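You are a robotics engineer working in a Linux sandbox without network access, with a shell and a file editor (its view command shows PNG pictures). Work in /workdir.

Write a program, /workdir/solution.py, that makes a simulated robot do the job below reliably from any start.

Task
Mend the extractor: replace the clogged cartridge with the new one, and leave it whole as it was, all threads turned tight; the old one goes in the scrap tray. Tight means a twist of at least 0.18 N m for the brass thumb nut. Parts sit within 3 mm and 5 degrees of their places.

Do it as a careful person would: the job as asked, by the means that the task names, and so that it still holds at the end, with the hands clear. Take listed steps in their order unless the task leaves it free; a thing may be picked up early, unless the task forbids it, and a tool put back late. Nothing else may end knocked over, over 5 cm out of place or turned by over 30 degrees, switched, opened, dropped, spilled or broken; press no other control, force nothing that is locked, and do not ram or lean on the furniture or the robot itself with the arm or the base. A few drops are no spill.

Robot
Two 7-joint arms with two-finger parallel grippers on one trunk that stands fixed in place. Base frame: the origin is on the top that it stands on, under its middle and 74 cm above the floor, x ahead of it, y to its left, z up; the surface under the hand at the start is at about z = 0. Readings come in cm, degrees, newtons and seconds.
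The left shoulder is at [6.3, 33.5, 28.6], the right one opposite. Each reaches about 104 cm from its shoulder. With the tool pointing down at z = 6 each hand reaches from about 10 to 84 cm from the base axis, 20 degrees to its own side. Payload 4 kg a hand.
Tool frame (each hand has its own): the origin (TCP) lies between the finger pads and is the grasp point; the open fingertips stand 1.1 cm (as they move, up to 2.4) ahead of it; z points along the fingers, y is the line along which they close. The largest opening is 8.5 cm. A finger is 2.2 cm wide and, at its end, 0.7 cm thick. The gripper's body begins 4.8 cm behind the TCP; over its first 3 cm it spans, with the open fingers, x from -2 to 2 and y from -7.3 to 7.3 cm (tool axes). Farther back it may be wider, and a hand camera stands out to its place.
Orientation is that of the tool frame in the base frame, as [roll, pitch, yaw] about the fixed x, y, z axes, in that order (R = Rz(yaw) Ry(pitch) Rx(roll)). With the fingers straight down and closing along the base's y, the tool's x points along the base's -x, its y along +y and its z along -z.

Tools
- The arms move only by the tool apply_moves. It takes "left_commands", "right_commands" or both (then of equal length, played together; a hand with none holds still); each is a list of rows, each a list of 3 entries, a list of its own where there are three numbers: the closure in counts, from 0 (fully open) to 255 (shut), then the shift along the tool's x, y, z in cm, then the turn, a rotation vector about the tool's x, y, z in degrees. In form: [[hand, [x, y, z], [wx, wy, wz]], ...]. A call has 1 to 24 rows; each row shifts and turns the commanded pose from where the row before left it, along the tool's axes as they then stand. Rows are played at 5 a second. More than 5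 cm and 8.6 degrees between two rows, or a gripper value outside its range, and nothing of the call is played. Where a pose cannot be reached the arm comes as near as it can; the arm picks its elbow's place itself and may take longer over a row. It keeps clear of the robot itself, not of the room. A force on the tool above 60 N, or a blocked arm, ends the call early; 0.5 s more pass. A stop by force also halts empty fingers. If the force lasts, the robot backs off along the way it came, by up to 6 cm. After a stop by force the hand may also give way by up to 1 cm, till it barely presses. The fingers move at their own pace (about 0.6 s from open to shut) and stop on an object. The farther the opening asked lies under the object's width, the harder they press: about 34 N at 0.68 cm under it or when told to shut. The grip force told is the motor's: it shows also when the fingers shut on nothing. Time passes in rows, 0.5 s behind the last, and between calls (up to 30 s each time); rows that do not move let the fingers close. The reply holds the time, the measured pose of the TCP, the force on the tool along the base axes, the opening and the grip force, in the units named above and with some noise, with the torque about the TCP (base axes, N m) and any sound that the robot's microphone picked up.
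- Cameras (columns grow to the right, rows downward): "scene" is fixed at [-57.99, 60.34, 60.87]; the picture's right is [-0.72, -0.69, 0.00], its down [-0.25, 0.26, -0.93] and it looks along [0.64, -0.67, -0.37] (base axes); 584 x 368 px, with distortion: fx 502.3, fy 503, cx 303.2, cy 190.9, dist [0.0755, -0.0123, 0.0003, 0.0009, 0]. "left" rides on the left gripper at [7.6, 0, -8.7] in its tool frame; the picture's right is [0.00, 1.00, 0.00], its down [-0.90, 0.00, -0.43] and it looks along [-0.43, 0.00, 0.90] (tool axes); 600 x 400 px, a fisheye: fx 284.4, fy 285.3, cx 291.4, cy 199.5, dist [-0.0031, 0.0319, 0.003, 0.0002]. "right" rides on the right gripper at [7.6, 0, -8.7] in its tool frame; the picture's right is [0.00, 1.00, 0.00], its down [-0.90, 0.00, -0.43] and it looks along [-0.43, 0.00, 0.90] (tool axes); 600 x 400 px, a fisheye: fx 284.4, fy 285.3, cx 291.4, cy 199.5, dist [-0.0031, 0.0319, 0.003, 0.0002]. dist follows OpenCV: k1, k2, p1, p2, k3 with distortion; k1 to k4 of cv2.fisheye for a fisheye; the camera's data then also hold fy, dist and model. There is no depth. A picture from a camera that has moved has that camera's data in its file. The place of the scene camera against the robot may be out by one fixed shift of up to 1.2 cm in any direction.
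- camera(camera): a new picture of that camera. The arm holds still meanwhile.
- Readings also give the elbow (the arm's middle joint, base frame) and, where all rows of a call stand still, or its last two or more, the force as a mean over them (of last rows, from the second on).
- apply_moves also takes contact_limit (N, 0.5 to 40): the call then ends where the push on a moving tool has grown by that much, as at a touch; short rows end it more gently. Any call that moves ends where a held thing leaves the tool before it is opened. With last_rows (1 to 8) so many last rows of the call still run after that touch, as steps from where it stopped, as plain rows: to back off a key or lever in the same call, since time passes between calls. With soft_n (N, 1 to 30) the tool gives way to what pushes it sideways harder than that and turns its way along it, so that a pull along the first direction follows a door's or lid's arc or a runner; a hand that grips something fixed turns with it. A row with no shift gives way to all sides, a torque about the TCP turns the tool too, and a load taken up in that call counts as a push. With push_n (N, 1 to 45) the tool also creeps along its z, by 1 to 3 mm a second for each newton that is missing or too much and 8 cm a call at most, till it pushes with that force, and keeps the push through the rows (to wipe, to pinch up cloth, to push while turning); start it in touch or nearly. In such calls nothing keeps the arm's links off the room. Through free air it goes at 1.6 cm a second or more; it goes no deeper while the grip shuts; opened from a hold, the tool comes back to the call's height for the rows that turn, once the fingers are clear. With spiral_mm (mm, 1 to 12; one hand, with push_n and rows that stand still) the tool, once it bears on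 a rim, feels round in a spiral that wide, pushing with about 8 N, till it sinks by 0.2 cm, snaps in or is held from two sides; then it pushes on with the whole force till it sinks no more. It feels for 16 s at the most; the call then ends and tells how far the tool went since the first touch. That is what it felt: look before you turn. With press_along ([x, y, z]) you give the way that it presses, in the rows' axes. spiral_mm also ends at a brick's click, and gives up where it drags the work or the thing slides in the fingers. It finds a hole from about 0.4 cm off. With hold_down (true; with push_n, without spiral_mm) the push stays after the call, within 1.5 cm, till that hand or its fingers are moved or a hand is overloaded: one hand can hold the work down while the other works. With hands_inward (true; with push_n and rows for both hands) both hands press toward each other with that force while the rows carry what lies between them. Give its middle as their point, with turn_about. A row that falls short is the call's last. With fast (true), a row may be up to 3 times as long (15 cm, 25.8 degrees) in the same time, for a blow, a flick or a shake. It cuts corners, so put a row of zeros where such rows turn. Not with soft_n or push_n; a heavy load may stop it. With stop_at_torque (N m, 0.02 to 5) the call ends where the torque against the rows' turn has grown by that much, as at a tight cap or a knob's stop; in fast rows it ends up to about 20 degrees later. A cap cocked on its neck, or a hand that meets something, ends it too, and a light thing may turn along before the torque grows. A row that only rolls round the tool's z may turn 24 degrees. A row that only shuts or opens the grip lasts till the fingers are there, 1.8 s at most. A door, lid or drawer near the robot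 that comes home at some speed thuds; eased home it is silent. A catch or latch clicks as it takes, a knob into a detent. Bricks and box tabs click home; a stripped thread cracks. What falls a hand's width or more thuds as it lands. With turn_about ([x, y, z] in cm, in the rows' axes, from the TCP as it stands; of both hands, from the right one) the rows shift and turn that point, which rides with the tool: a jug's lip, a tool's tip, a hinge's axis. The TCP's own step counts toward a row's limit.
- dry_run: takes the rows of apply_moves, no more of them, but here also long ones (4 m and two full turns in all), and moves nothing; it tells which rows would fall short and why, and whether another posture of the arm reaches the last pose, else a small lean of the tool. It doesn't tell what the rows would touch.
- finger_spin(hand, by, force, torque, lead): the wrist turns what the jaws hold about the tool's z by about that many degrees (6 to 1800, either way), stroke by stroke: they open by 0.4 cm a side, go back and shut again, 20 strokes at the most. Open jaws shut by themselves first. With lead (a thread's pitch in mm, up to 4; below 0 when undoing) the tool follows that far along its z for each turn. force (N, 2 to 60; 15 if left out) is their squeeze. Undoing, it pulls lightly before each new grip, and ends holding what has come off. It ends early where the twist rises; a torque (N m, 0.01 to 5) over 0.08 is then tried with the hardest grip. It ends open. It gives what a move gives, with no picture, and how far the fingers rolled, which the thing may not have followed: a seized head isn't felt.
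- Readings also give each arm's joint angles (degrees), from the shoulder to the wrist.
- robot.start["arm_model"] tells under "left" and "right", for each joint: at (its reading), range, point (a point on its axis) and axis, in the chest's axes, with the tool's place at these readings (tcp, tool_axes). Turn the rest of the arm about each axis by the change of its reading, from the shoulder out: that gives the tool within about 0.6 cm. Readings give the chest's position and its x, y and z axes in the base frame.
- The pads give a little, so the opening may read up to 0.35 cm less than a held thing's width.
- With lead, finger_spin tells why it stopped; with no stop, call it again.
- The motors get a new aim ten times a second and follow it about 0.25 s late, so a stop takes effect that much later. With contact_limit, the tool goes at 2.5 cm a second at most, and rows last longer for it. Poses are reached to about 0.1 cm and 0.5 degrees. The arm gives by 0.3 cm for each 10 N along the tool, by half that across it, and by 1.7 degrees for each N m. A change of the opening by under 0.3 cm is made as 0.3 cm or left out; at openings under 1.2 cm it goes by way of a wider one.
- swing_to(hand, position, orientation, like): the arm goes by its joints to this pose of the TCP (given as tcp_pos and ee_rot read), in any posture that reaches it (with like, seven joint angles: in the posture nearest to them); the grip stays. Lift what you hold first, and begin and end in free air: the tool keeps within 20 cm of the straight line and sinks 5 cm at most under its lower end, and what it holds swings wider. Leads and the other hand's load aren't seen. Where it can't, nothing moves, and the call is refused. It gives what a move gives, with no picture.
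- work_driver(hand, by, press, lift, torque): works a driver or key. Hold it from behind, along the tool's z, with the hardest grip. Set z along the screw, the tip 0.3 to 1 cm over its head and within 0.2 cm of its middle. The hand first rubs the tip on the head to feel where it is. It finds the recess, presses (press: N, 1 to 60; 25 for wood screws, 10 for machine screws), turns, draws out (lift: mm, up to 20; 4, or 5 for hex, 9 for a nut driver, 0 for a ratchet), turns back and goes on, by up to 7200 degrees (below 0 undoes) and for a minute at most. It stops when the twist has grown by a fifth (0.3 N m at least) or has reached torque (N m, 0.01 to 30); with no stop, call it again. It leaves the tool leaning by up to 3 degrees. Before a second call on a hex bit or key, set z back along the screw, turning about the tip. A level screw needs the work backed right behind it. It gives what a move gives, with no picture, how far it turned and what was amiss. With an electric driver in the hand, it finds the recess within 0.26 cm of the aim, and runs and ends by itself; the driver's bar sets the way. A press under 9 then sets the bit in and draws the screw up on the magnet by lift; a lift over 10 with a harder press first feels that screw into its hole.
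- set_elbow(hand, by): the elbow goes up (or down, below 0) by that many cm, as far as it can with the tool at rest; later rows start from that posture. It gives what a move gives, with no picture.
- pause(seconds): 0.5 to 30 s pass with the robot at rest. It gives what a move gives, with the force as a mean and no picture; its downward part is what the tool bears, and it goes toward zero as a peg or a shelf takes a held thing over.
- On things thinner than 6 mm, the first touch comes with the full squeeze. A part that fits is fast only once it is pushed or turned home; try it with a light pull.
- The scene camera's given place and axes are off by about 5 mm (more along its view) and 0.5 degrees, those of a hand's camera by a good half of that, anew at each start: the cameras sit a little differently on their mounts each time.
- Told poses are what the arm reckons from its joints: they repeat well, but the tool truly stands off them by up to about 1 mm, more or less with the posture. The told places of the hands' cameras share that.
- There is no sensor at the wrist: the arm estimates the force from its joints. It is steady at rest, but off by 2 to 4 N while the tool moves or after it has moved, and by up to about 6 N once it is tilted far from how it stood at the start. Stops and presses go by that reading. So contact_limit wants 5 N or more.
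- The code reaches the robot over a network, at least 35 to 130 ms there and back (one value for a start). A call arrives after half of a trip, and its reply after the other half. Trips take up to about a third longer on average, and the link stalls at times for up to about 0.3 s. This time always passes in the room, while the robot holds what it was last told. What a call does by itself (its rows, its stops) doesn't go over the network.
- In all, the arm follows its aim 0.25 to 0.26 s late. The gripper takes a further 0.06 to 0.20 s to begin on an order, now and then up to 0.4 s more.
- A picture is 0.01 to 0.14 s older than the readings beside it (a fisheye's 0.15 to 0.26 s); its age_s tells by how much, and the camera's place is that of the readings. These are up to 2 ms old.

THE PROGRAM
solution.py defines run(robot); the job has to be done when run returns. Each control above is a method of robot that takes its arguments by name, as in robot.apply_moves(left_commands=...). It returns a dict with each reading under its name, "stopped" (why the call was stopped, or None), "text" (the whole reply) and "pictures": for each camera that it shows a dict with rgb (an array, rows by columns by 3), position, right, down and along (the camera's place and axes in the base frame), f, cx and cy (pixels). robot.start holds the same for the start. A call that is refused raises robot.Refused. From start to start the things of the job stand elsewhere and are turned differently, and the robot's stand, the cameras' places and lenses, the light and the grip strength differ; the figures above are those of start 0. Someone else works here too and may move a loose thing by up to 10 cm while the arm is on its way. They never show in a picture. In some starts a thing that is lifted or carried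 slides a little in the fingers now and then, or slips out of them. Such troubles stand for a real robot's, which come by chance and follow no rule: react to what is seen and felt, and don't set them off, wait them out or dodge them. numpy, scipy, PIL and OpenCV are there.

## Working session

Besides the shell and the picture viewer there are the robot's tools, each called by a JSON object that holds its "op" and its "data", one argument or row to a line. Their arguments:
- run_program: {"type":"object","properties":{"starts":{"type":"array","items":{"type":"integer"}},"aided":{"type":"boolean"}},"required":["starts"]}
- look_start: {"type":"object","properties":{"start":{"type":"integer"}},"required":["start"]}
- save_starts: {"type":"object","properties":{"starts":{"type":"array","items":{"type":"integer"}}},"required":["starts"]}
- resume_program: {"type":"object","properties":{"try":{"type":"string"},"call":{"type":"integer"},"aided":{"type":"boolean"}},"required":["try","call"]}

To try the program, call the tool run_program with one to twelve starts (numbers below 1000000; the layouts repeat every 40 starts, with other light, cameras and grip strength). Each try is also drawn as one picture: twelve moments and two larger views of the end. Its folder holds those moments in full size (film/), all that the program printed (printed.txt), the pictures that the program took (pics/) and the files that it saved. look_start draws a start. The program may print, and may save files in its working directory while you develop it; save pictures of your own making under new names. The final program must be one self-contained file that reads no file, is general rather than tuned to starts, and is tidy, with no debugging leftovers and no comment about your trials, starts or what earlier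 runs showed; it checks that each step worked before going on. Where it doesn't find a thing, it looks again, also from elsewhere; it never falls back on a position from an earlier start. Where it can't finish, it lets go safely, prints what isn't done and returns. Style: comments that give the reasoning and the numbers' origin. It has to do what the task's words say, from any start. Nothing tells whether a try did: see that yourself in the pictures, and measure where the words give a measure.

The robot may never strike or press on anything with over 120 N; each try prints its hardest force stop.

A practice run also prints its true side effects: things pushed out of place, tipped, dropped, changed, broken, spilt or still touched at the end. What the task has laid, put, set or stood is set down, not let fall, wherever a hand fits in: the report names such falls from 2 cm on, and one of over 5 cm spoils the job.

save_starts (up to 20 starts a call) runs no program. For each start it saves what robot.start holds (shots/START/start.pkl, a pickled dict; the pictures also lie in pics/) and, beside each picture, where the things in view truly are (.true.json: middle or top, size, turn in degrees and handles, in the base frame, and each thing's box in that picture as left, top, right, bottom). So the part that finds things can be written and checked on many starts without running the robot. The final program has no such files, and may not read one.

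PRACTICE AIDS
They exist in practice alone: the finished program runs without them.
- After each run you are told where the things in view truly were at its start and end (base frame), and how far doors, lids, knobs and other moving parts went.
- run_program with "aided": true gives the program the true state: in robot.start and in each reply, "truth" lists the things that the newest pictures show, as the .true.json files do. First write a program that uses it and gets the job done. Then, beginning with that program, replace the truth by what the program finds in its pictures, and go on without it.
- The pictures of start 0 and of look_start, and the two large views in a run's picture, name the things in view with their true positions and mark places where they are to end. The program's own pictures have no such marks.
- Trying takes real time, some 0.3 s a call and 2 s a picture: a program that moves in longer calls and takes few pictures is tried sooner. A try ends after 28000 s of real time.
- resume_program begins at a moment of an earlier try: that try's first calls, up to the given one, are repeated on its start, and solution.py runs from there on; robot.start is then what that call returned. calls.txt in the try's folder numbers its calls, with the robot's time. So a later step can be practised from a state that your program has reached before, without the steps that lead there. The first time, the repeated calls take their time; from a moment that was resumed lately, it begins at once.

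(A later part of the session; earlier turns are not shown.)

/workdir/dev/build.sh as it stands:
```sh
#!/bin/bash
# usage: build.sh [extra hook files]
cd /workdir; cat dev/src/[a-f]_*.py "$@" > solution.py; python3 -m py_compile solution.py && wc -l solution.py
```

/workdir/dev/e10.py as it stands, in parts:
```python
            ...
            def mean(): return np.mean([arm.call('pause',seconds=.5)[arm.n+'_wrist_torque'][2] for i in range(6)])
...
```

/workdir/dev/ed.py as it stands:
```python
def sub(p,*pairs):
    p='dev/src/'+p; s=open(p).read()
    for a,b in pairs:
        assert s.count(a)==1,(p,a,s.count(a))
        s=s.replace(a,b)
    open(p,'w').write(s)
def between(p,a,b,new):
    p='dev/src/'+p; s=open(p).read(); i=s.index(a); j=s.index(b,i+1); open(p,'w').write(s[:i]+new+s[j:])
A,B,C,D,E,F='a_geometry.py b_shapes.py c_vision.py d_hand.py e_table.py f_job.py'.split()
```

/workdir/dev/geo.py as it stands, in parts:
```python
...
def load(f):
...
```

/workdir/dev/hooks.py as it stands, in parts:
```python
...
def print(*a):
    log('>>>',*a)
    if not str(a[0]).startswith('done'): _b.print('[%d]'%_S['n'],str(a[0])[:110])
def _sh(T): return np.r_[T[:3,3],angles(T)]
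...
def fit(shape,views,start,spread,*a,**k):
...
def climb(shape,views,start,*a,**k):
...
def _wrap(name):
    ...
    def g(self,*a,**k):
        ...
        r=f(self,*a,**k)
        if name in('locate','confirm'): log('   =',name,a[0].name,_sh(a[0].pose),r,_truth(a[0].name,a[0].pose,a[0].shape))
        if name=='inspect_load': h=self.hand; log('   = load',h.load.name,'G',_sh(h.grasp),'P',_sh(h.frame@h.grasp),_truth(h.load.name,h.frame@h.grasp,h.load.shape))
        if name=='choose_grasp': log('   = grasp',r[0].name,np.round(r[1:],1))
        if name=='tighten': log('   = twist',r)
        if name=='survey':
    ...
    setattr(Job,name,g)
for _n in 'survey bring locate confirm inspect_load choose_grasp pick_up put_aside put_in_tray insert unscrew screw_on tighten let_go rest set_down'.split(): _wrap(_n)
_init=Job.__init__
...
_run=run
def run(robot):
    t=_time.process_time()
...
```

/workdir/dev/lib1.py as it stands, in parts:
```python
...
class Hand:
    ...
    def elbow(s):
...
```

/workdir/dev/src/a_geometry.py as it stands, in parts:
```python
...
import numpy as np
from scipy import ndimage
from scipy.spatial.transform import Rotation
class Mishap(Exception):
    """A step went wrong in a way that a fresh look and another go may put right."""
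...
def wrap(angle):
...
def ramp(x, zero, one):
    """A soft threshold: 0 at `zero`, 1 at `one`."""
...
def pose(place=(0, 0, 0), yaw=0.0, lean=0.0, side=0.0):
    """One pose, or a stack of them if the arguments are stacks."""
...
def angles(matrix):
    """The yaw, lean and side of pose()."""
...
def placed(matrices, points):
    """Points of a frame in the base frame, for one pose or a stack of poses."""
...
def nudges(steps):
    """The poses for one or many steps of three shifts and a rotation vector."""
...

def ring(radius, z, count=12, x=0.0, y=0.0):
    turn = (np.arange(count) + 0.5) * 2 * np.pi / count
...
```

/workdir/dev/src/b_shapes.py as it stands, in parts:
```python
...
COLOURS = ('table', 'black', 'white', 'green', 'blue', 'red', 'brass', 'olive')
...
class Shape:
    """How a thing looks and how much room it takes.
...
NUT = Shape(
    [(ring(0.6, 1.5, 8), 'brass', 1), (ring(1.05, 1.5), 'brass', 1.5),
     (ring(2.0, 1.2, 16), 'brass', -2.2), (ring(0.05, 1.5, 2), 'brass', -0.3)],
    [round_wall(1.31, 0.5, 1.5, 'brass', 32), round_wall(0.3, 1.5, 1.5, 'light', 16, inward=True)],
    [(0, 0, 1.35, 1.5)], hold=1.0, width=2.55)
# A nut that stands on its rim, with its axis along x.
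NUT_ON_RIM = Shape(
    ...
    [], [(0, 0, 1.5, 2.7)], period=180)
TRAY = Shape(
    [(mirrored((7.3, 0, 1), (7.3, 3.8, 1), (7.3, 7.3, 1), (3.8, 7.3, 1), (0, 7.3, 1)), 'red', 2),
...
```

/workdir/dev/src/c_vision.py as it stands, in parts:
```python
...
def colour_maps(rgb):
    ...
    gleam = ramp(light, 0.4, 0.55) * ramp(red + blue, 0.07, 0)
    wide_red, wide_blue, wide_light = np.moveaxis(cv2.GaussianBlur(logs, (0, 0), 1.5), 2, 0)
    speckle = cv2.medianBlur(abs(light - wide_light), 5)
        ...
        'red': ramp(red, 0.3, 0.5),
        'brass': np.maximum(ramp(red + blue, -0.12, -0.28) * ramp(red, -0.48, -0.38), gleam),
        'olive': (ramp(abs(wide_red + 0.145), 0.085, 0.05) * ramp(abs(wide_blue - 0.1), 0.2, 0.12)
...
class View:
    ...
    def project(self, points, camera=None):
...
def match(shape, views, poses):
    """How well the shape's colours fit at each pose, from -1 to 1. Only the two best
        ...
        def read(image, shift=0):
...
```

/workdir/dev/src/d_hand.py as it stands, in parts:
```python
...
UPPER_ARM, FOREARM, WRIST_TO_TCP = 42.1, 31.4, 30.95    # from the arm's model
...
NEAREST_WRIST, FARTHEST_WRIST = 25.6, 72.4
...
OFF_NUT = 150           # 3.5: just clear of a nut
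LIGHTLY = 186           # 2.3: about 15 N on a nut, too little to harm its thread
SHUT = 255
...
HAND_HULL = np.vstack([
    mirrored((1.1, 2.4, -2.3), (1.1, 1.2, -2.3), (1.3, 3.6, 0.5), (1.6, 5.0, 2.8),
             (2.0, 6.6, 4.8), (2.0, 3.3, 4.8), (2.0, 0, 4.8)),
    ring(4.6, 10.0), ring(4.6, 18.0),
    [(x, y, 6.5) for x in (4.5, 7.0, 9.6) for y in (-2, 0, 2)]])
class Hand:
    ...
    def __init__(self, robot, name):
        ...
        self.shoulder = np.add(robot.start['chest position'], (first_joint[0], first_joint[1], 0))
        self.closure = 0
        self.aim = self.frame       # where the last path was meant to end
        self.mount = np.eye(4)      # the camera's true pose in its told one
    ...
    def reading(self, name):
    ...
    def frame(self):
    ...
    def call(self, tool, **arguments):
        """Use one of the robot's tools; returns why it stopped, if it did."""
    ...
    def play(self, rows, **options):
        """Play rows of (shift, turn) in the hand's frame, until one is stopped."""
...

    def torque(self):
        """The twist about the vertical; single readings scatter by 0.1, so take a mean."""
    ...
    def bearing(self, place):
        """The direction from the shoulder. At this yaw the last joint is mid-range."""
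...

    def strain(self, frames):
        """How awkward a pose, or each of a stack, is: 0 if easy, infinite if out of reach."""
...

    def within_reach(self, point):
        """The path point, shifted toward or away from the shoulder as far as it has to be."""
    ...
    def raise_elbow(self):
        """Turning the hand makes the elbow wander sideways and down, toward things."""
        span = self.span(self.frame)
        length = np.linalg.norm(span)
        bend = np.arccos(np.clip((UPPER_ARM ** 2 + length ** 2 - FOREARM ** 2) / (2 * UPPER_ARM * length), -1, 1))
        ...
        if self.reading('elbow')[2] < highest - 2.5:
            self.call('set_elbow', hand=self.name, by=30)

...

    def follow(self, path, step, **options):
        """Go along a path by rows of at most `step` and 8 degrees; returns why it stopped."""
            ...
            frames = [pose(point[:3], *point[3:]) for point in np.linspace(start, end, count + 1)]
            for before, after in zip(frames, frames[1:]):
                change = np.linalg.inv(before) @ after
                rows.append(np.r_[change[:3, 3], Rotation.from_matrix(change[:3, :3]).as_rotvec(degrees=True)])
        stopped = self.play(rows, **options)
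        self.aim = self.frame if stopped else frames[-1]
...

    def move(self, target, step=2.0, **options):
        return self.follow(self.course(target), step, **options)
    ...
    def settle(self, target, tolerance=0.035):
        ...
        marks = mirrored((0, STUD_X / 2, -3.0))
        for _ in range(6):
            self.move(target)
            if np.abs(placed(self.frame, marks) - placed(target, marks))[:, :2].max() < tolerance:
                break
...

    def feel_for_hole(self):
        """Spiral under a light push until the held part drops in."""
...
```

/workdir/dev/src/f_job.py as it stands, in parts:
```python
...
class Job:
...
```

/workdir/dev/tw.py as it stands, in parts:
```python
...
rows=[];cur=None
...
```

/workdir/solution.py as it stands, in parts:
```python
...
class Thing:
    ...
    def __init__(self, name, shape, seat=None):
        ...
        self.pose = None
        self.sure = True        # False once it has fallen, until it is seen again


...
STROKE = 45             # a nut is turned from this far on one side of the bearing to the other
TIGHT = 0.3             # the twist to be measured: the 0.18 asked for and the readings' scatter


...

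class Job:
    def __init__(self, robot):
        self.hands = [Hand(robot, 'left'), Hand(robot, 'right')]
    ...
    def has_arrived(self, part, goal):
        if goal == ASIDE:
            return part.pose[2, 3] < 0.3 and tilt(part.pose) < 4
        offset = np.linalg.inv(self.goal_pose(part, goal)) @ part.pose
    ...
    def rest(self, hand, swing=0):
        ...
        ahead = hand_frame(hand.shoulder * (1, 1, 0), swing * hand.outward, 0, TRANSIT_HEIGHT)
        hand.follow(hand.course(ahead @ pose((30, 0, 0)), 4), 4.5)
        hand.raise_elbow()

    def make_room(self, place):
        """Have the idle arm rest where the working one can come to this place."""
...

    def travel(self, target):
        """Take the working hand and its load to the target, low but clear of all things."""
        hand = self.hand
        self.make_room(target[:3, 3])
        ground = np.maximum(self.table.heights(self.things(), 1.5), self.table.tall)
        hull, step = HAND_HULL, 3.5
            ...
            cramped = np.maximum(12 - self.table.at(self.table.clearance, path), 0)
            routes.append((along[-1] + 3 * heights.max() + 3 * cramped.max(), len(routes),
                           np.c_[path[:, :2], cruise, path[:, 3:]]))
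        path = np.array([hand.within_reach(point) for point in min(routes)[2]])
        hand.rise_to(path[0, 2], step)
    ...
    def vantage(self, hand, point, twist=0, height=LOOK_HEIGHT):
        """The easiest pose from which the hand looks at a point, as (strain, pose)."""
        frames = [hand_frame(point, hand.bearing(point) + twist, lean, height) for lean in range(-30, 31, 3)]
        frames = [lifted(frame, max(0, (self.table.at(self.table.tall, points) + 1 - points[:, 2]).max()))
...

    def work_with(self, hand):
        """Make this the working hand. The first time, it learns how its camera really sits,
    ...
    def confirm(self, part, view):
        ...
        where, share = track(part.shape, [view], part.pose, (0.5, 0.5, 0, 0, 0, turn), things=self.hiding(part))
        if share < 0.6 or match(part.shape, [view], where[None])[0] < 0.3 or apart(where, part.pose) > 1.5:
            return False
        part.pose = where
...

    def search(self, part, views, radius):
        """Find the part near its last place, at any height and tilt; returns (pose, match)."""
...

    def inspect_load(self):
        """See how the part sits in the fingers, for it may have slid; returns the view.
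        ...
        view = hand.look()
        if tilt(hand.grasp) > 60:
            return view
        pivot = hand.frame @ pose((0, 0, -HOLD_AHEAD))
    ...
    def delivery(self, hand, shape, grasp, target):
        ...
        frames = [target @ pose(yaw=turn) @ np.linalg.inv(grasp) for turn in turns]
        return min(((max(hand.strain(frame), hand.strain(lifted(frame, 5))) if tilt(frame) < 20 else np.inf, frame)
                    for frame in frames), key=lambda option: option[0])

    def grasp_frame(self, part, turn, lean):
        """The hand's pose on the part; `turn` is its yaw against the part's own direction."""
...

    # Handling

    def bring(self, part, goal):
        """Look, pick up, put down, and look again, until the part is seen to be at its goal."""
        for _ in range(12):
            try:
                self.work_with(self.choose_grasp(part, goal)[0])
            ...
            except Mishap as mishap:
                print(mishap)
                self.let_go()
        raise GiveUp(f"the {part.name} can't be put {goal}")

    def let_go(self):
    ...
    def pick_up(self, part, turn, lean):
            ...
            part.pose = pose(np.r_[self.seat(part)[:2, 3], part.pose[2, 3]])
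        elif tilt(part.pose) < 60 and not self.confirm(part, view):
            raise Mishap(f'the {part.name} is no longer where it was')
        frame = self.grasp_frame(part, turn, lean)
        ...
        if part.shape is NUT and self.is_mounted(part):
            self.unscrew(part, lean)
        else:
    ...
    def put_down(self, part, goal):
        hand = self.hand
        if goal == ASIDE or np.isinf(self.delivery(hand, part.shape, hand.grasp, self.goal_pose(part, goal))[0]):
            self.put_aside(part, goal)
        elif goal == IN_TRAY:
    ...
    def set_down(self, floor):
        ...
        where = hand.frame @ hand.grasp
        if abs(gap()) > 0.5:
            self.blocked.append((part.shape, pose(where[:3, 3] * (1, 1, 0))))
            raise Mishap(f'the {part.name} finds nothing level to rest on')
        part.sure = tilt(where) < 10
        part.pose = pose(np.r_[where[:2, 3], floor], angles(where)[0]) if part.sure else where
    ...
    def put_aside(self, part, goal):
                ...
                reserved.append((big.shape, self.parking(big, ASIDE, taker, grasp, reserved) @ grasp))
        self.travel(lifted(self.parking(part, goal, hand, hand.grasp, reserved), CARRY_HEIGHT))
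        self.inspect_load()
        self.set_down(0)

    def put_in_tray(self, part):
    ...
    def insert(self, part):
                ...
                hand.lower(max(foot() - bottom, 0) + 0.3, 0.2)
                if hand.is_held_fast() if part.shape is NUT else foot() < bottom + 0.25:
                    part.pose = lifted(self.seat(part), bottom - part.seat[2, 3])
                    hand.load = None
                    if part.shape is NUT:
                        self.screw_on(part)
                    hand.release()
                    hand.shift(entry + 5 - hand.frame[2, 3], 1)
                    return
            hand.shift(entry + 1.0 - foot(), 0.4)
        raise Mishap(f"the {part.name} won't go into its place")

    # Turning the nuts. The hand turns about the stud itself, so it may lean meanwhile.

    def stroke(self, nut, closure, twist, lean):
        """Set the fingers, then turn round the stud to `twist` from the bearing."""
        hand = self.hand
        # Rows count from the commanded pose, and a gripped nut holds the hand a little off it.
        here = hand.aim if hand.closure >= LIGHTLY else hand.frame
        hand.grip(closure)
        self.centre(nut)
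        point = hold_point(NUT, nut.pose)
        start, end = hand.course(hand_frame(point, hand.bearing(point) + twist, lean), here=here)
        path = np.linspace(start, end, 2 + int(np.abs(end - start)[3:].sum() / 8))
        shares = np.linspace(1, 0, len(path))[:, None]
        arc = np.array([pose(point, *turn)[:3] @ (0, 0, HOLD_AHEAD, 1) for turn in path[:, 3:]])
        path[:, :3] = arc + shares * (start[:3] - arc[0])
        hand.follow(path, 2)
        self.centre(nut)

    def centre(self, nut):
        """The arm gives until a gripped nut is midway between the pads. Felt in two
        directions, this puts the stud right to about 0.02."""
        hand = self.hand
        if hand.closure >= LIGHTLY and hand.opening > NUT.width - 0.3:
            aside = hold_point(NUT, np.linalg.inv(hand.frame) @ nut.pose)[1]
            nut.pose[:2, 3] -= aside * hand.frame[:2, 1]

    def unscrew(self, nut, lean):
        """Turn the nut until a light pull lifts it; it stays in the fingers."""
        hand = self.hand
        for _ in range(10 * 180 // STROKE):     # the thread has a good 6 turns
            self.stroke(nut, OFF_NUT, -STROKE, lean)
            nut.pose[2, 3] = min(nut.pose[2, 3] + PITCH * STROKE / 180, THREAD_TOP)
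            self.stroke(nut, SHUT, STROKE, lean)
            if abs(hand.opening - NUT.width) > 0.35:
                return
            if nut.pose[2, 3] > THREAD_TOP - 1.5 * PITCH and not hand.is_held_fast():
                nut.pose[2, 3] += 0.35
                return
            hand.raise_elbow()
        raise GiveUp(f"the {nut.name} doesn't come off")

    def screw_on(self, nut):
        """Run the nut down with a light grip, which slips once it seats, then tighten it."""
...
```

```bash
cd /workdir && cat > /tmp/x4.py <<'E'
exec(open('dev/vt.py').read())
exec(open('dev/src/d_hand.py').read())
D=pickle.load(open('/tmp/D.pkl','rb'))
Hh=np.vstack([HAND_HULL,ring(4.6,25),ring(4.6,32)])
for kind in D:
    R=[]
    for T,o,why in D[kind]:
        P=placed(T,Hh)
        c={'mast':np.zeros(2),'own':o['S'][:2],'other':o['SI'][:2]}[kind]
        R.append(np.linalg.norm(P[:,:2]-c,axis=1).min())
    print(kind,len(R),np.percentile(R,[0,5,25,50,75,95,100]))
print(D['own'][0][1]['S'])
E
python3 /tmp/x4.py; python3 dev/tw.py 2>/dev/null | head -5; grep -n "joint angles" -r dev/hooks.py | head -2
```

```text
other 182 [0.93 3.48 4.93 5.42 5.93 7.12 8.55]
mast 152 [0.03 0.26 0.66 1.25 2.64 3.86 5.45]
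own 121 [4.42 4.9  5.26 5.55 5.91 6.21 7.  ]
[ 6.   32.99 28.58]
19:        log('  %d %s %s n%d c%d %s t%.0f'%(_S['n'],self.name[0],tool[:5],len(rows),self.closure,[x for x in k if 'comm' not in x and x not in('hand','seconds')] or '',r['time']),_sh(self.frame),'F',self.reading('ft_force'),'Mz',self.reading('wrist_torque')[2],'w',self.opening,self.reading('grasp_force'),'el%.0f'%self.reading('elbow')[2],'q7 %.0f'%self.reading('joint angles')[6],[e[:150] for e in ex] or '')
```

```bash
cd /workdir && cp -r dev/src /tmp/src_018 && cat > /tmp/ed1.py <<'E'
exec(open('dev/ed.py').read())
# ---- shapes
between(B,"# A nut that stands on its rim","TRAY = Shape(","""NUT_PIECES = [np.vstack([ring(radius, z, 16) for z in ends])
              for radius, ends in ((1.31, (0.5, 1.5)), (0.7, (0, 0.5)))]
""")
# ---- vision
sub(C,("""    wide_red, wide_blue,""","""    brass = np.maximum(ramp(red + blue, -0.12, -0.28) * ramp(red, -0.48, -0.38), gleam)
    # Full glare has no colour left. It is brass if that is what borders on it.
    glares, count = ndimage.label(rgb.min(2) > 225)
    borders = ndimage.grey_dilation(glares, 5) * (glares == 0)
    brassy = 1 + np.flatnonzero(ndimage.mean(brass, borders, 1 + np.arange(count)) > 0.25) if count else []
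    brass[np.isin(glares, brassy)] = 1
    wide_red, wide_blue,"""),
("""        'brass': np.maximum(ramp(red + blue, -0.12, -0.28) * ramp(red, -0.48, -0.38), gleam),""","""        'brass': brass,"""))
s=open('dev/src/'+C).read()
s=s.rstrip('\n')+'''


def fit_nut(views, head, on_table):
    """The pose of a fallen nut whose head is roughly at the given point.

    It may stand on its collar, on its head or, facing any way, on its rim. Its silhouette
    is laid over the brass in the views. The collar mostly hides behind the head, so only
    on the table, whose height is known, is it certain which way up the nut is.
    """
    def uncovered(where):
        total = 0
        for view in views:
            mask = np.zeros(view.clear.shape, np.uint8)
            for piece in NUT_PIECES:
                corners = (16 * view.project(placed(where, piece))).astype(np.int32)
                cv2.fillConvexPoly(mask, cv2.convexHull(corners), 1, shift=4)
            total -= view.votes[COLOURS.index('brass')][mask > 0].sum()
        return total

    finds = []
    for yaw, lean, height in [(0, 0, 1.0), (0, 180, 0.5)] + [(yaw, 90, 1.3) for yaw in range(0, 360, 45)]:
        def lying(state):
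            place = np.r_[state[:2], height if on_table else state[2]]
            return pose(place, state[3], lean) @ pose((0, 0, -NUT.hold))

        simplex = np.r_[head, yaw] + np.vstack([np.zeros(4), np.diag([0.4, 0.4, 0.4, 20])])
        result = optimize.minimize(lambda state: uncovered(lying(state)), simplex[0], method='Nelder-Mead',
                                   options={'initial_simplex': simplex, 'maxfev': 200})
        finds.append((result.fun, lying(result.x)))
    return min(finds, key=lambda find: find[0])[1]
'''
open('dev/src/'+C,'w').write(s+'\n\n')
sub(A,("from scipy import ndimage","from scipy import ndimage, optimize"))
# ---- hand
sub(D,("LIGHTLY = 186           # 2.3: about 15 N on a nut, too little to harm its thread","FIRMLY = 195            # 2.0: 20 to 30 N on a nut, which slips round at about 0.4 N m"),
("    ring(4.6, 10.0), ring(4.6, 18.0),","    *(ring(4.6, z) for z in (10.0, 17.0, 24.0, 31.0)),"),
("""        self.closure = 0
""","""        # The robot keeps the hand this far from the axes of its mast and its arms' columns.
        self.posts = [((0, 0), 4.5), (self.shoulder[:2], 6.2), (self.shoulder[:2] * (1, -1), 6.2)]
        self.failures = []          # (pose, weight) where something went wrong
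        self.closure = 0
"""))
between(D,"    def strain(self","    def within_reach",'''    def elbow(self, frames):
        """From the shoulder to the elbow, when that is as high as it can be."""
        span = self.span(frames)
        length = np.linalg.norm(span, axis=-1)
        cosine = (UPPER_ARM ** 2 + length ** 2 - FOREARM ** 2) / (2 * UPPER_ARM * length)
        slope = np.arcsin(span[..., 2] / length) + np.arccos(np.clip(cosine, -1, 1))
        heading = np.arctan2(span[..., 1], span[..., 0])
        return UPPER_ARM * np.stack([np.cos(heading) * np.cos(slope), np.sin(heading) * np.cos(slope),
                                     np.sin(slope)], axis=-1)

    def leeway(self, frames):
        """How much nearer the hand could come to the robot's own upright parts."""
        points = placed(frames, HAND_HULL)[..., :2]
        return np.min([np.linalg.norm(points - place, axis=-1).min(-1) - radius
                       for place, radius in self.posts], axis=0)

    def strain(self, frames):
        """How awkward a pose, or each of a stack, is: 0 if easy, infinite if out of reach."""
        span = self.span(frames)
        length = np.linalg.norm(span, axis=-1)
        beyond = np.maximum(NEAREST_WRIST - length, length - FARTHEST_WRIST)
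        # The wrist's bend toward the shoulder. It ends at 117, and past 0 the wrist flips over.
        forearm, fingers = (span - self.elbow(frames)) / FOREARM, -frames[..., :3, 2]
        across = np.cross((0, 0, 1), span)
        inward = np.cross(across, forearm) / np.linalg.norm(across, axis=-1, keepdims=True)
        bend = np.degrees(np.arctan2((fingers * inward).sum(-1), (fingers * forearm).sum(-1)))
        yaw, lean, side = angles(frames)
        twist = abs(wrap(yaw - self.bearing(frames[..., :3, 3])))
        leeway = self.leeway(frames)
        strain = (4 * np.maximum(beyond + 1.2, 0) + 0.5 * np.hypot(lean, side) + (twist / 60) ** 2
                  + 0.7 * np.maximum(10 - bend, 0) + 4 * np.maximum(2.5 - leeway, 0))
        for where, weight in self.failures:
            distance = np.linalg.norm(placed(frames, HAND_HULL[-3:]) - placed(where, HAND_HULL[-3:]), axis=-1)
            strain = strain + weight * np.exp(-(distance.max(-1) / 5) ** 2)
        possible = (beyond < 0) & (twist < 125) & (bend > 4) & (bend < 114) & (leeway > 0)
        return strain + np.where(possible, 0, np.inf)

''')
between(D,"        span = self.span(self.frame)\n        length","            self.call('set_elbow'","""        if self.reading('elbow')[2] < self.shoulder[2] + self.elbow(self.frame)[2] - 2.5:
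""")
between(D,"    def follow(self","    def move(self",'''    def trace(self, path, step, **options):
        """Go along a path by rows of at most `step` and 8 degrees; returns why it stopped."""
        rows = []
        for start, end in zip(path, path[1:]):
            way = end - start
            count = 1 + int(max(np.linalg.norm(way[:3]) / step, np.abs(way[3:]).sum() / 8.3))
            frames = [pose(point[:3], *point[3:]) for point in np.linspace(start, end, count + 1)]
            for before, after in zip(frames, frames[1:]):
                change = np.linalg.inv(before) @ after
                rows.append(np.r_[change[:3, 3], Rotation.from_matrix(change[:3, :3]).as_rotvec(degrees=True)])
        stopped = self.play(rows, **options)
        self.aim = self.frame if stopped else frames[-1]
        return stopped

    def follow(self, path, step, **options):
        """As trace(), but an arm that is held up unexpectedly goes back the way it came."""
        stopped = self.trace(path, step, **options)
        # A pose that isn't reached is no stop to the robot, so compare.
        miss = np.linalg.inv(self.frame) @ self.aim
        if (options or not stopped) and np.linalg.norm(miss[:3, 3]) < 1.2 and np.abs(angles(miss)).max() < 6:
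            return stopped
        self.failures.append((pose(path[-1][:3], *path[-1][3:]), 30))
        here = self.course(self.frame)[0]
        here[3] = path[0][3] + wrap(here[3] - path[0][3])
        passed = np.linalg.norm((path - here)[:, :3], axis=1).argmin()
        self.trace(np.vstack([here, path[:max(passed, 1)][::-1]]), 1.5)
        raise Mishap(f'the {self.name} arm was held up: {stopped or "it fell short of a pose"}')

''')
sub(D,("""            self.move(target)
            if np.abs""","""            self.move(target if not attempt else self.frame @ nudges(0.6 * steps(self.frame, target)))
            if np.abs"""),("""        for _ in range(6):
            self.move(""","""        for attempt in range(6):
            self.move("""),
("""            for before, after in zip(frames, frames[1:]):
                change = np.linalg.inv(before) @ after
                rows.append(np.r_[change[:3, 3], Rotation.from_matrix(change[:3, :3]).as_rotvec(degrees=True)])
""","""            rows += [step_between(before, after) for before, after in zip(frames, frames[1:])]
"""),("0.6 * steps(self.frame","0.6 * step_between(self.frame"),
('''    def feel_for_hole(self):''','''    def press(self, depth):
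        """Push on for a moment; the arm gives by 0.3 for each 10 N."""
        down = np.r_[self.frame[2, :3] * -depth, 0, 0, 0]
        self.play([down, np.zeros(6), np.zeros(6), -down])

    def feel_for_hole(self):'''))
between(D,"    def torque(self)","    # Reach","")
sub(A,('''def ring(''','''def step_between(before, after):
    """The reverse of nudges(): the step that leads from one pose to the other."""
    change = np.linalg.inv(before) @ after
    return np.r_[change[:3, 3], Rotation.from_matrix(change[:3, :3]).as_rotvec(degrees=True)]


def ring('''))
E
python3 /tmp/ed1.py && cat > /tmp/x1.py <<'E'
exec(open('dev/vt.py').read())
L=looks('runs/018_start4')
r=L[542]; v=LV(r)
T=r['poses']['first nut']
print(match(NUT,[v],T[None]))
L=looks('runs/018_start17')
for ns in ((1738,1742),(1738,1742,1746),(1773,1778),):
    vs=[LV(L[n]) for n in ns]
    t=[t for t in L[ns[-1]]['truth'] if 'nut' in t['name'] and t['centre'][2]<3][0]
    for ot in (True,False):
        t0=time.time(); T=fit_nut(vs,np.add(t['centre'],(0.3,-0.3,0.3)),ot); print(t['centre'],t['yaw'],t['tilt'],'->',placed(T,np.array([[0,0,.75]])),T[:3,2],round(time.time()-t0,1))
E
python3 /tmp/x1.py
```

```text
[0.88]
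[40.3, -13.2, 1.2] -106.0 90 -> [[ 40.4 -13.3   1.3]] [ 0.96 -0.27  0.  ] 0.6
[40.3, -13.2, 1.2] -106.0 90 -> [[ 40.42 -13.3    1.25]] [ 0.97 -0.26  0.  ] 0.6
[40.3, -13.2, 1.2] -106.0 90 -> [[ 40.36 -13.29   1.3 ]] [ 0.97 -0.26  0.  ] 0.9
[40.3, -13.2, 1.2] -106.0 90 -> [[ 40.4  -13.29   1.4 ]] [ 0.97 -0.25  0.  ] 1.0
[42.6, -12.4, 0.8] 21.0 0 -> [[ 42.66 -12.55   0.75]] [0. 0. 1.] 0.6
[42.6, -12.4, 0.8] 21.0 0 -> [[ 42.69 -12.5    0.93]] [0. 0. 1.] 0.6
```

```bash
cd /workdir && cat > /tmp/ed2.py <<'E'
exec(open('dev/ed.py').read())
sub(C,("(yaw, 90, 1.3)","(yaw, 90, 1.25)"))
sub(D,('''    def leeway(self, frames):
        """How much nearer the hand could come to the robot's own upright parts."""
        points = placed(frames, HAND_HULL)[..., :2]
        return np.min([np.linalg.norm(points - place, axis=-1).min(-1) - radius''','''    def leeway(self, hull):
        """How much nearer a hull could come to the robot's own upright parts."""
        return np.min([np.linalg.norm(hull[..., :2] - place, axis=-1).min(-1) - radius'''),
("leeway = self.leeway(frames)","leeway = self.leeway(placed(frames, HAND_HULL))"))
sub(E,("""        self.sure = True        # False once it has fallen, until it is seen again
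""","""        self.sure = True        # False once it has fallen, until it is clear how it lies
        self.tight = False      # for a nut: felt to be tight and seen to be all the way down
"""))
sub(F,("""TIGHT = 0.3             # the twist to be measured: the 0.18 asked for and the readings' scatter
""","""TIGHT = 0.25            # the twist to be measured: the 0.18 asked for and the readings' scatter
REST_RADIUS = 26.0      # from the shoulder to an idle hand; its camera stands out 10 more
# The hand's greatest leans. Beyond the first its camera would touch the table; the second
# is a right angle from there.
LEAN_OUT, LEAN_BACK = 38, -52
"""),
('''class Job:
''','''def holding(shape, where, yaw, lean):
    """The hand's pose on a part. The fingertips are 2.2 wide, so a corner of them dips when
    the hand leans; it takes hold so much higher that this corner stays 0.2 off the floor."""
    point = hold_point(shape, where)
    floor = placed(where, shape.hull)[:, 2].min() if shape is NUT else point[2] - 0.95
    dip = 0.6 * np.cos(np.radians(lean)) + 1.1 * abs(np.sin(np.radians(lean)))
    point[2] = max(point[2], floor + 0.2 + dip)
    return hand_frame(point, yaw, lean)


def restings(shape, grasp):
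    """The ways to lay a load down, as (the hand's lean, the load's angle from upright).

    A nut that was found on its rim or its head is turned over by right angles. Let go
    within 20 degrees of one of these attitudes, it settles into it.
    """
    axis = np.degrees(np.arctan2(grasp[0, 2], grasp[2, 2]))
    return [(np.clip(angle - axis, LEAN_BACK, LEAN_OUT), abs(angle))
            for angle in (range(-180, 181, 90) if shape is NUT else [0])
            if shape is not NUT or LEAN_BACK - 20 < angle - axis < LEAN_OUT + 20]


class Job:
'''),
("""        if goal == ASIDE:
            return part.pose[2, 3] < 0.3""","""        if goal == IN_PLACE and part.shape is NUT:
            return part.tight
        if goal == ASIDE:
            return part.sure and part.pose[2, 3] < 0.3"""),
("ahead @ pose((30, 0, 0))","ahead @ pose((REST_RADIUS, 0, 0))"),
("        self.make_room(target[:3, 3])\n","        self.make_room(target)\n"),
("""            routes.append((along[-1] + 3 * heights.max() + 3 * cramped.max(), len(routes),
                           np.c_[path[:, :2], cruise, path[:, 3:]]))
""","""            grazing = np.maximum(2.5 - hand.leeway(points), 0)
            routes.append((along[-1] + 3 * heights.max() + 3 * cramped.max() + 20 * grazing.max(),
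                           len(routes), np.c_[path[:, :2], cruise, path[:, 3:]]))
"""),
("for lean in range(-30, 31, 3)]","for lean in range(-30, 37, 3)]"),
('''    def work_with(self, hand):''','''    def look_around(self, point, height=LOOK_HEIGHT, twists=(-45, 45)):
        """Views of a point from several sides, by whichever hand has it easier."""
        def strains(hand):
            return np.array([self.vantage(hand, point, twist, height)[0] for twist in twists])

        hand = min(self.hands, key=lambda hand: np.minimum(strains(hand), 50).mean() + 5 * (hand is not self.hand))
        possible = [twist for twist, strain in zip(twists, strains(hand)) if strain < 50]
        if possible:
            self.work_with(hand)
        return [self.look_at(point, twist, height) for twist in possible]

    def work_with(self, hand):'''),
("""        if share < 0.6 or match(part.shape, [view], where[None])[0] < 0.3 or apart(where, part.pose) > 1.5:
            return False""","""        colours = match(part.shape, [view], where[None])[0]
        if share < (0.6 if colours > 0.3 else 0.85) or apart(where, part.pose) > 1.5:
            return False"""),
("""        if tilt(hand.grasp) > 60:
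            return view""","""        if not part.sure:
            return view"""),
("if tilt(frame) < 20 else np.inf, frame)","if tilt(frame) < limit else np.inf, frame)"),
("""        return min(((max(hand.strain(frame), hand.strain(lifted""","""        limit = LEAN_OUT + 2 if shape is NUT else 20    # more would foul the housing's rim
        return min(((max(hand.strain(frame), hand.strain(lifted"""),
("        for _ in range(12):\n            try:","        for _ in range(16):\n            try:"),
("""                print(mishap)
                self.let_go()
        raise GiveUp""","""                print(mishap)
                self.hand.failures.append((self.hand.frame, 3))     # so the next go differs
                self.let_go()
        raise GiveUp"""),
("""        elif tilt(part.pose) < 60 and not self.confirm(part, view):
""","""        elif part.sure and not self.confirm(part, view):
            part.sure = False
"""),
("self.unscrew(part, lean)","self.unscrew(part)"),
("""        if goal == ASIDE or np.isinf(self.delivery(hand, part.shape, hand.grasp, self.goal_pose(part, goal))[0]):
""","""        strain, _ = self.delivery(hand, part.shape, hand.grasp, self.goal_pose(part, goal))
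        if goal == ASIDE or not part.sure or np.isinf(strain):
"""),
("if abs(gap()) > 0.5:","if abs(gap()) > (0.5 if part.sure else 0.9):"),
("part.sure = tilt(where) < 10","part.sure = part.sure and tilt(where) < 10"),
("""        self.travel(lifted(self.parking(part, goal, hand, hand.grasp, reserved), CARRY_HEIGHT))
        self.inspect_load()
        self.set_down(0)
""","""        frame = lifted(self.parking(part, goal, hand, hand.grasp, reserved), CARRY_HEIGHT)
        # Leaning far back while it turns, the wrist could flip over: one after the other.
        yaw, lean, _ = angles(frame)
        upright = hand_frame((frame @ pose((0, 0, -HOLD_AHEAD)))[:3, 3], yaw, 0) if lean < -20 else None
        if upright is not None:
            self.travel(upright)
        self.travel(frame)
        self.inspect_load()
        self.set_down(0)
        if upright is not None:
            hand.move(upright)
"""),
("""                if hand.is_held_fast() if part.shape is NUT else foot() < bottom + 0.25:
""","""                if part.shape is NUT:       # the thread catches under a push of about 12 N
                    hand.press(0.4 + 0.1 * attempt)
                if hand.is_held_fast() if part.shape is NUT else foot() < bottom + 0.25:
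"""),
("""                    if part.shape is NUT:
                        self.screw_on(part)
                    hand.release()
                    hand.shift(entry + 5 - hand.frame[2, 3], 1)
                    return
""","""                    if part.shape is NUT:
                        self.screw_on(part)
                    hand.release()
                    hand.rise_to(entry + 5, 1)
                    if part.shape is NUT:
                        self.check_seated(part)
                    return
"""))
between(F,"    def make_room(self","    def travel(self",'''    def make_room(self, target):
        """Have the idle arm rest where the working hand and its wrist can come to the target."""
        idle = next(hand for hand in self.hands if hand is not self.hand)
        ways = placed(target, np.array([(0, 0, 0), (0, 0, WRIST_TO_TCP)]))[:, :2] - idle.shoulder[:2]
        # Two hands with their cameras need 24 between them, if the shoulder leaves as much.
        needed = np.minimum(24, np.linalg.norm(ways, axis=1) - 2)

        def has_room(tip):
            nearest = np.outer(np.clip(ways @ tip / (tip @ tip), 0, 1), tip)
            return (np.linalg.norm(ways - nearest, axis=1) > needed).all()

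        if idle.frame[2, 3] > TRANSIT_HEIGHT - 1 and has_room(idle.frame[:2, 3] - idle.shoulder[:2]):
            return
        # There is a wall 10 beyond one end of the table.
        wall = (self.table.cells[self.table.bare][:, 1] * idle.outward).max() + 5
        swings = [swing for swing in range(0, 91, 15)
                  if not swing or abs(idle.shoulder[1]) + (REST_RADIUS + 10) * np.sin(np.radians(swing)) < wall]
        roomy = [swing for swing in swings if has_room(REST_RADIUS * pose(yaw=swing * idle.outward)[:2, 0])]
        swing = (roomy or swings[-1:])[0]
        if idle.frame[2, 3] < TRANSIT_HEIGHT - 1 or abs(idle.bearing(idle.frame[:3, 3]) - swing * idle.outward) > 3:
            self.rest(idle, swing)

''')
between(F,"    def search(self","    def inspect_load",'''    def search(self, part, views, middle, radius):
        """Find the part round a place, at any height and tilt; returns the likely poses, best first."""
        if not views:
            return []
        rivals = [nut.pose for nut in self.nuts if part.shape is NUT and nut is not part]
        starts = [(score, where) for z in (0, 1.5, 3, 4.5, 6, 7.4)
                  for where, score in sweep(part.shape, views, middle[:2] - radius, middle[:2] + radius, z, 3)
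                  if self.table.at(self.table.clearance, where[:3, 3]) > 0
                  and all(apart(where, rival) > 1.8 for rival in rivals)]
        size, slant = (0.3, 3) if part.shape is NUT else (1.0, 15)
        spread = np.array([size, size, size, slant, slant, 8 if part.shape.period else 0])
        finds = [climb(part.shape, views, climb(part.shape, views, where, spread)[0], spread / 3)
                 for _, where in sorted(starts, key=lambda start: -start[0])[:8]]
        poses = []
        for where, score in sorted(finds, key=lambda find: -find[1]):
            if score > 0.4 and all(apart(where, better) > 5 for better in poses):
                poses.append(where)
        return poses

    def locate(self, part):
        """Look at the part. If it isn't where it was, search ever more widely."""
        if part.sure:
            view = self.look_at(part.pose[:3, 3] + (0, 0, 2))
            if apart(part.pose, self.extractor.pose) < 12:
                self.sight_extractor(view)
            if self.confirm(part, view):
                return
        print(f'searching for the {part.name}')
        last = np.r_[part.pose[:2, 3], 3]
        farther = [place for place in last + np.vstack([ring(22, 0, 6), ring(48, 0, 8)])
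                   if self.table.at(self.table.clearance, place) > 0]
        for place, height, radius in [(last, LOOK_HEIGHT, 14)] + [(place, 26, 28) for place in [last] + farther]:
            views = self.look_around(place, height)
            for where in self.search(part, views, place, radius):
                if height > LOOK_HEIGHT or np.linalg.norm(where[:2, 3] - place[:2]) > 7:
                    views = self.look_around(where[:3, 3] + (0, 0, 2))
                    where = next(iter(self.search(part, views, where[:3, 3], 6)), None)
                if where is not None:
                    part.pose = where
                    return self.examine_nut(part) if part.shape is NUT else self.refine(part, views)
        raise GiveUp(f'the {part.name} is not to be found')

    def refine(self, part, views):
        """Fit a part that may lie any way; one that lies level on the table is put exactly so."""
        turn = 4 if part.shape.period else 0
        things = self.hiding(part)
        part.pose, _ = fit(part.shape, views, part.pose, (0.6, 0.6, 0.6, 8, 8, turn), things=things, wide=True)
        if tilt(part.pose) < 2 and part.pose[2, 3] < 0.2:
            level = pose(part.pose[:3, 3] * (1, 1, 0), angles(part.pose)[0])
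            part.pose, _ = fit(part.shape, views, level, (0.5, 0.5, 0, 0, 0, turn), things=things)
        part.sure = True

    def examine_nut(self, nut):
        """See how a fallen nut lies. It stays in doubt unless it is on its stud or upright on the table."""
        head = hold_point(NUT, nut.pose)
        views = self.look_around(head, 9, (-60, 0, 60))
        views = [view for view in views if not view.hidden(head[None], self.hiding(nut))[0]] or views
        if not views:
            raise GiveUp(f'the {nut.name} is out of reach')
        on_table = head[2] < 2.5 and not self.table.at(self.table.heights(self.things(but=nut), 0), head)
        nut.pose = fit_nut(views, head, on_table)
        head, seat = hold_point(NUT, nut.pose), self.seat(nut)
        if np.linalg.norm(head[:2] - seat[:2, 3]) < 0.4 and head[2] > STUD_TOP - 0.6:
            nut.pose = pose(np.r_[seat[:2, 3], np.clip(head[2] - NUT.hold, seat[2, 3], THREAD_TOP)])
            nut.sure = True
        else:
            nut.sure = on_table and tilt(nut.pose) < 1

''')
between(F,"    def grasp_frame(self","    # Handling",'''    def turning(self, hand, nut):
        """The lean at which the hand best turns a nut on its stud, as (strain, lean)."""
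        seat = self.seat(nut)
        yaws = hand.bearing(seat[:3, 3]) + np.array([-STROKE, 0, STROKE])
        return min((hand.strain(np.array([holding(NUT, seat, yaw, lean) for yaw in yaws])).max(), lean)
                   for lean in range(-18, LEAN_OUT + 1, 2))

    def grasp_frame(self, part, turn, lean):
        """The hand's pose on the part; `turn` is its yaw against the part's own direction."""
        axis = part.pose[:3, 2]
        if 6 < tilt(part.pose) < 174:   # the pads must stand parallel to its axis
            yaw = np.degrees(np.arctan2(axis[1], axis[0]))
        else:
            yaw = angles(part.pose)[0] + 90 if part.shape.period else 0
        return holding(part.shape, part.pose, yaw + turn, lean)

    def choose_grasp(self, part, goal):
        """The best (hand, turn, lean). Leaning the hand about the line of its pads brings
        the wrist into reach and keeps the grip square; it has to suit both ends of the way."""
        nut, mounted = part.shape is NUT, self.is_mounted(part)
        inside = not nut and apart(part.pose, self.extractor.pose) < 3
        others = [] if inside or mounted else self.things(but=part)
        ground = np.maximum(self.table.heights(others, 0), self.table.tall - 4)
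        slanting = 6 < tilt(part.pose) < 174
        options = []
        for hand in self.hands:
            bearing = hand.bearing(part.pose[:3, 3])
            turns = (0, 180) if slanting or part.shape.period else bearing + np.arange(-90, 91, 30)
            leans = range(-36, LEAN_OUT + 1, 2) if nut or slanting else range(-18, 19, 2)
            turning = self.turning(hand, part)[0] if nut and (mounted or goal == IN_PLACE) else 0
            for turn, lean in itertools.product(turns, leans):
                frame = self.grasp_frame(part, turn, lean)
                grasp = np.linalg.inv(frame) @ part.pose
                cost = max(hand.strain(frame), hand.strain(lifted(frame, 5))) + (turning if mounted else 0)
                if np.isinf(cost):
                    continue
                points = placed(frame, HAND_HULL)
                cost += 30 * max(0, (self.table.at(ground, points) - points[:, 2]).max())
                if nut:
                    cost += 0.5 * min(angle for _, angle in restings(NUT, grasp))
                elif slanting:      # it is best taken along its own axis
                    cost += tilt(grasp)
                if goal != ASIDE and part.sure:     # if this hand can't get there, the other takes over
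                    cost += min(self.delivery(hand, part.shape, grasp, self.goal_pose(part, goal))[0] + turning, 90)
                options.append((cost + 1.5 * (hand is not self.hand), len(options), hand, turn, lean))
        if not options:
            raise GiveUp(f'the {part.name} is out of reach')
        return min(options)[2:]

    def parking(self, part, goal, hand, grasp, reserved=()):
        """The hand's pose that lays the part on a bare spot close by, from where it can go on to its goal."""
        table = self.table
        things = self.things(but=part) + self.blocked + list(reserved)
        room, ground = table.room(table.heights(things, 0) == 0), np.maximum(table.heights(things, 2), table.tall)
        spots = table.cells[::3, ::3][table.clearance[::3, ::3] > 8]
        solids = np.array(part.shape.solids)

        def awkward(hand):      # an upright hand works and looks best 30 to 62 from its shoulder
            return np.maximum(abs(np.linalg.norm(spots - hand.shoulder[:2], axis=1) - 46) - 16, 0)

        onward = self.goal_pose(part, goal)[:3, 3]
        takers = [other for other in self.hands if goal != ASIDE and self.vantage(other, onward, 0, 4)[0] < 20]
        detour = (np.linalg.norm(spots - (hand.frame if hand.load is part else part.pose)[:2, 3], axis=1)
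                  + 3 * awkward(hand) + 5 * np.min([awkward(taker) for taker in takers or [hand]], axis=0))
        options = []
        for lean, angle in restings(part.shape, grasp):
            lowest = placed(pose(lean=lean), np.vstack([placed(grasp, part.shape.hull), HAND_HULL]))[:, 2].min()
            # To turn a nut over, the hand leans across the arm and wants room all round.
            for twist in (-90, 90) if angle or lean < -20 else range(-60, 61, 30):
                frames = pose(np.c_[spots, np.full(len(spots), -lowest)], hand.bearing(spots) + twist, lean)
                middles = placed(frames @ grasp, solids[:, :3] * (1, 1, 0))
                gap = (table.at(room, middles) - solids[:, 2]).min(1)
                margin = (table.at(table.clearance, middles) - solids[:, 2]).min(1)
                points = placed(frames, HAND_HULL)
                headroom = (points[..., 2] - table.at(ground, points)).min(1)
                cost = (detour + 3 * np.maximum(hand.strain(frames), hand.strain(lifted(frames, CARRY_HEIGHT)))
                        + 5 * np.maximum((14 if angle else 4) - gap, 0) + 3 * np.maximum(7 - margin, 0) + 2 * angle)
                cost[(gap < 0.8) | (margin < 1.5) | (headroom < -0.01)] = np.inf
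                options.append((cost.min(), len(options), frames[cost.argmin()]))
        if np.isinf(min(options)[0]):
            raise Mishap(f'there is no room to lay the {part.name} down')
        return min(options)[2]

''')
between(F,"    def stroke(self","def run(robot)",'''    def stroke(self, nut, closure, twist, lean):
        """Set the fingers, then turn round the stud to `twist` from the bearing."""
        hand = self.hand
        # Rows count from the commanded pose, and a gripped nut holds the hand a little off it.
        here = hand.aim if hand.closure >= FIRMLY else hand.frame
        if closure != hand.closure:
            hand.grip(closure)
            self.centre(nut)
        start, end = hand.course(holding(NUT, nut.pose, hand.bearing(nut.pose[:3, 3]) + twist, lean), here=here)
        path = np.linspace(start, end, 2 + int(np.abs(end - start)[3:].sum() / 8))
        arc = np.array([holding(NUT, nut.pose, *turn)[:3, 3] for turn in path[:, 3:5]])
        path[:, :3] = arc + np.outer(np.linspace(1, 0, len(path)), start[:3] - arc[0])
        hand.follow(path, 2)
        self.centre(nut)

    def centre(self, nut):
        """The arm gives until a gripped nut is midway between the pads. Felt in two
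        directions, this puts the stud right to about 0.02."""
        hand = self.hand
        if hand.closure >= FIRMLY and hand.opening > NUT.width - 0.3:
            aside = hold_point(NUT, np.linalg.inv(hand.frame) @ nut.pose)[1]
            nut.pose[:2, 3] -= aside * hand.frame[:2, 1]

    def unscrew(self, nut):
        """Turn the nut until a light pull lifts it; it stays in the fingers."""
        hand = self.hand
        _, lean = self.turning(hand, nut)
        for _ in range(10 * 180 // STROKE):     # the thread has a good 6 turns
            self.stroke(nut, OFF_NUT, -STROKE, lean)
            nut.pose[2, 3] = min(nut.pose[2, 3] + PITCH * STROKE / 180, THREAD_TOP)
            self.stroke(nut, SHUT, STROKE, lean)
            if abs(hand.opening - NUT.width) > 0.35:
                return
            if nut.pose[2, 3] > THREAD_TOP - 1.5 * PITCH and not hand.is_held_fast():
                nut.pose[2, 3] += 0.35
                return
            hand.raise_elbow()
        raise Mishap(f"the {nut.name} doesn't come off")

    def screw_on(self, nut):
        """Run the nut down and tighten it. The grip limits the twist, so the thread is safe."""
        hand = self.hand
        _, lean = self.turning(hand, nut)
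        seated = nut.seat[2, 3]
        for _ in range(9 * 180 // STROKE):
            self.stroke(nut, OFF_NUT, STROKE, lean)
            nut.pose[2, 3] = max(nut.pose[2, 3] - PITCH * STROKE / 180, seated)
            self.stroke(nut, FIRMLY, -STROKE, lean)
            hand.raise_elbow()
            if nut.pose[2, 3] < seated + 0.1 * PITCH:
                twist = self.twist_borne(nut, lean)
                if twist > TIGHT:
                    print(f'the {nut.name} bears a twist of {twist:.2f} N m')
                    return
        raise Mishap(f"the {nut.name} doesn't tighten")

    def twist_borne(self, nut, lean):
        """Turn on by small steps; returns the twist under which the nut stands still, or 0.

        Pads that slip round the nut ride over its ridges, which opens them by 0.2. The
        torque reading scatters by 0.1 and has an offset that depends on the way the joints
        turn, so the open hand makes the same turn for comparison.
        """
        hand = self.hand

        def turn(closure):
            self.stroke(nut, OFF_NUT, STROKE, lean)
            readings = []
            for twist in range(STROKE - 5, -STROKE, -5):
                self.stroke(nut, closure, twist, lean)
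                readings.append((hand.opening, hand.reading('wrist_torque')[2]))
            return np.array(readings).T

        openings, torques = turn(FIRMLY)
        if (openings - np.minimum.accumulate(openings)).max() < 0.1:
            return 0
        return np.sort(torques)[-3:].mean() - turn(OFF_NUT)[1].mean()

    def check_seated(self, nut):
        """A nut that binds on its way down would feel tight too, so measure its height."""
        views = self.look_around(hold_point(NUT, nut.pose), 9, (-60, 0, 60))
        nut.pose, share = fit(NUT, views, nut.pose, (0.3, 0.3, 0.5, 0, 0, 0), things=self.hiding(nut), wide=True)
        nut.tight = share > 0.5 and nut.pose[2, 3] < nut.seat[2, 3] + 0.3


''')
s=open('dev/hooks.py').read()
s=s.replace("if name=='tighten'","if name=='twist_borne'").replace("screw_on tighten let_go","screw_on twist_borne check_seated examine_nut let_go")
s=s.replace("if name in('locate','confirm')","if name in('locate','confirm','check_seated')")
s=s.replace("""    if not str(a[0]).startswith('done'): _b.print('[%d]'%_S['n'],str(a[0])[:110])""","""    _S['p']=_S.get('p',0)+(not str(a[0]).startswith('done'))
    if not str(a[0]).startswith('done') and (_S['p']<=9 or str(a[0]).startswith('Stopped')): _b.print('[%d]'%_S['n'],str(a[0])[:90])""")
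s=s.replace("""'q7 %.0f'%self.reading('joint angles')[6]""","""'q567 %.0f %.0f %.0f'%tuple(self.reading('joint angles')[4:])""")
open('dev/hooks.py','w').write(s)
E
python3 /tmp/ed2.py && bash dev/build.sh dev/hooks.py && python3 -m pyflakes solution.py 2>/dev/null | head
```

```text
1675 solution.py
```

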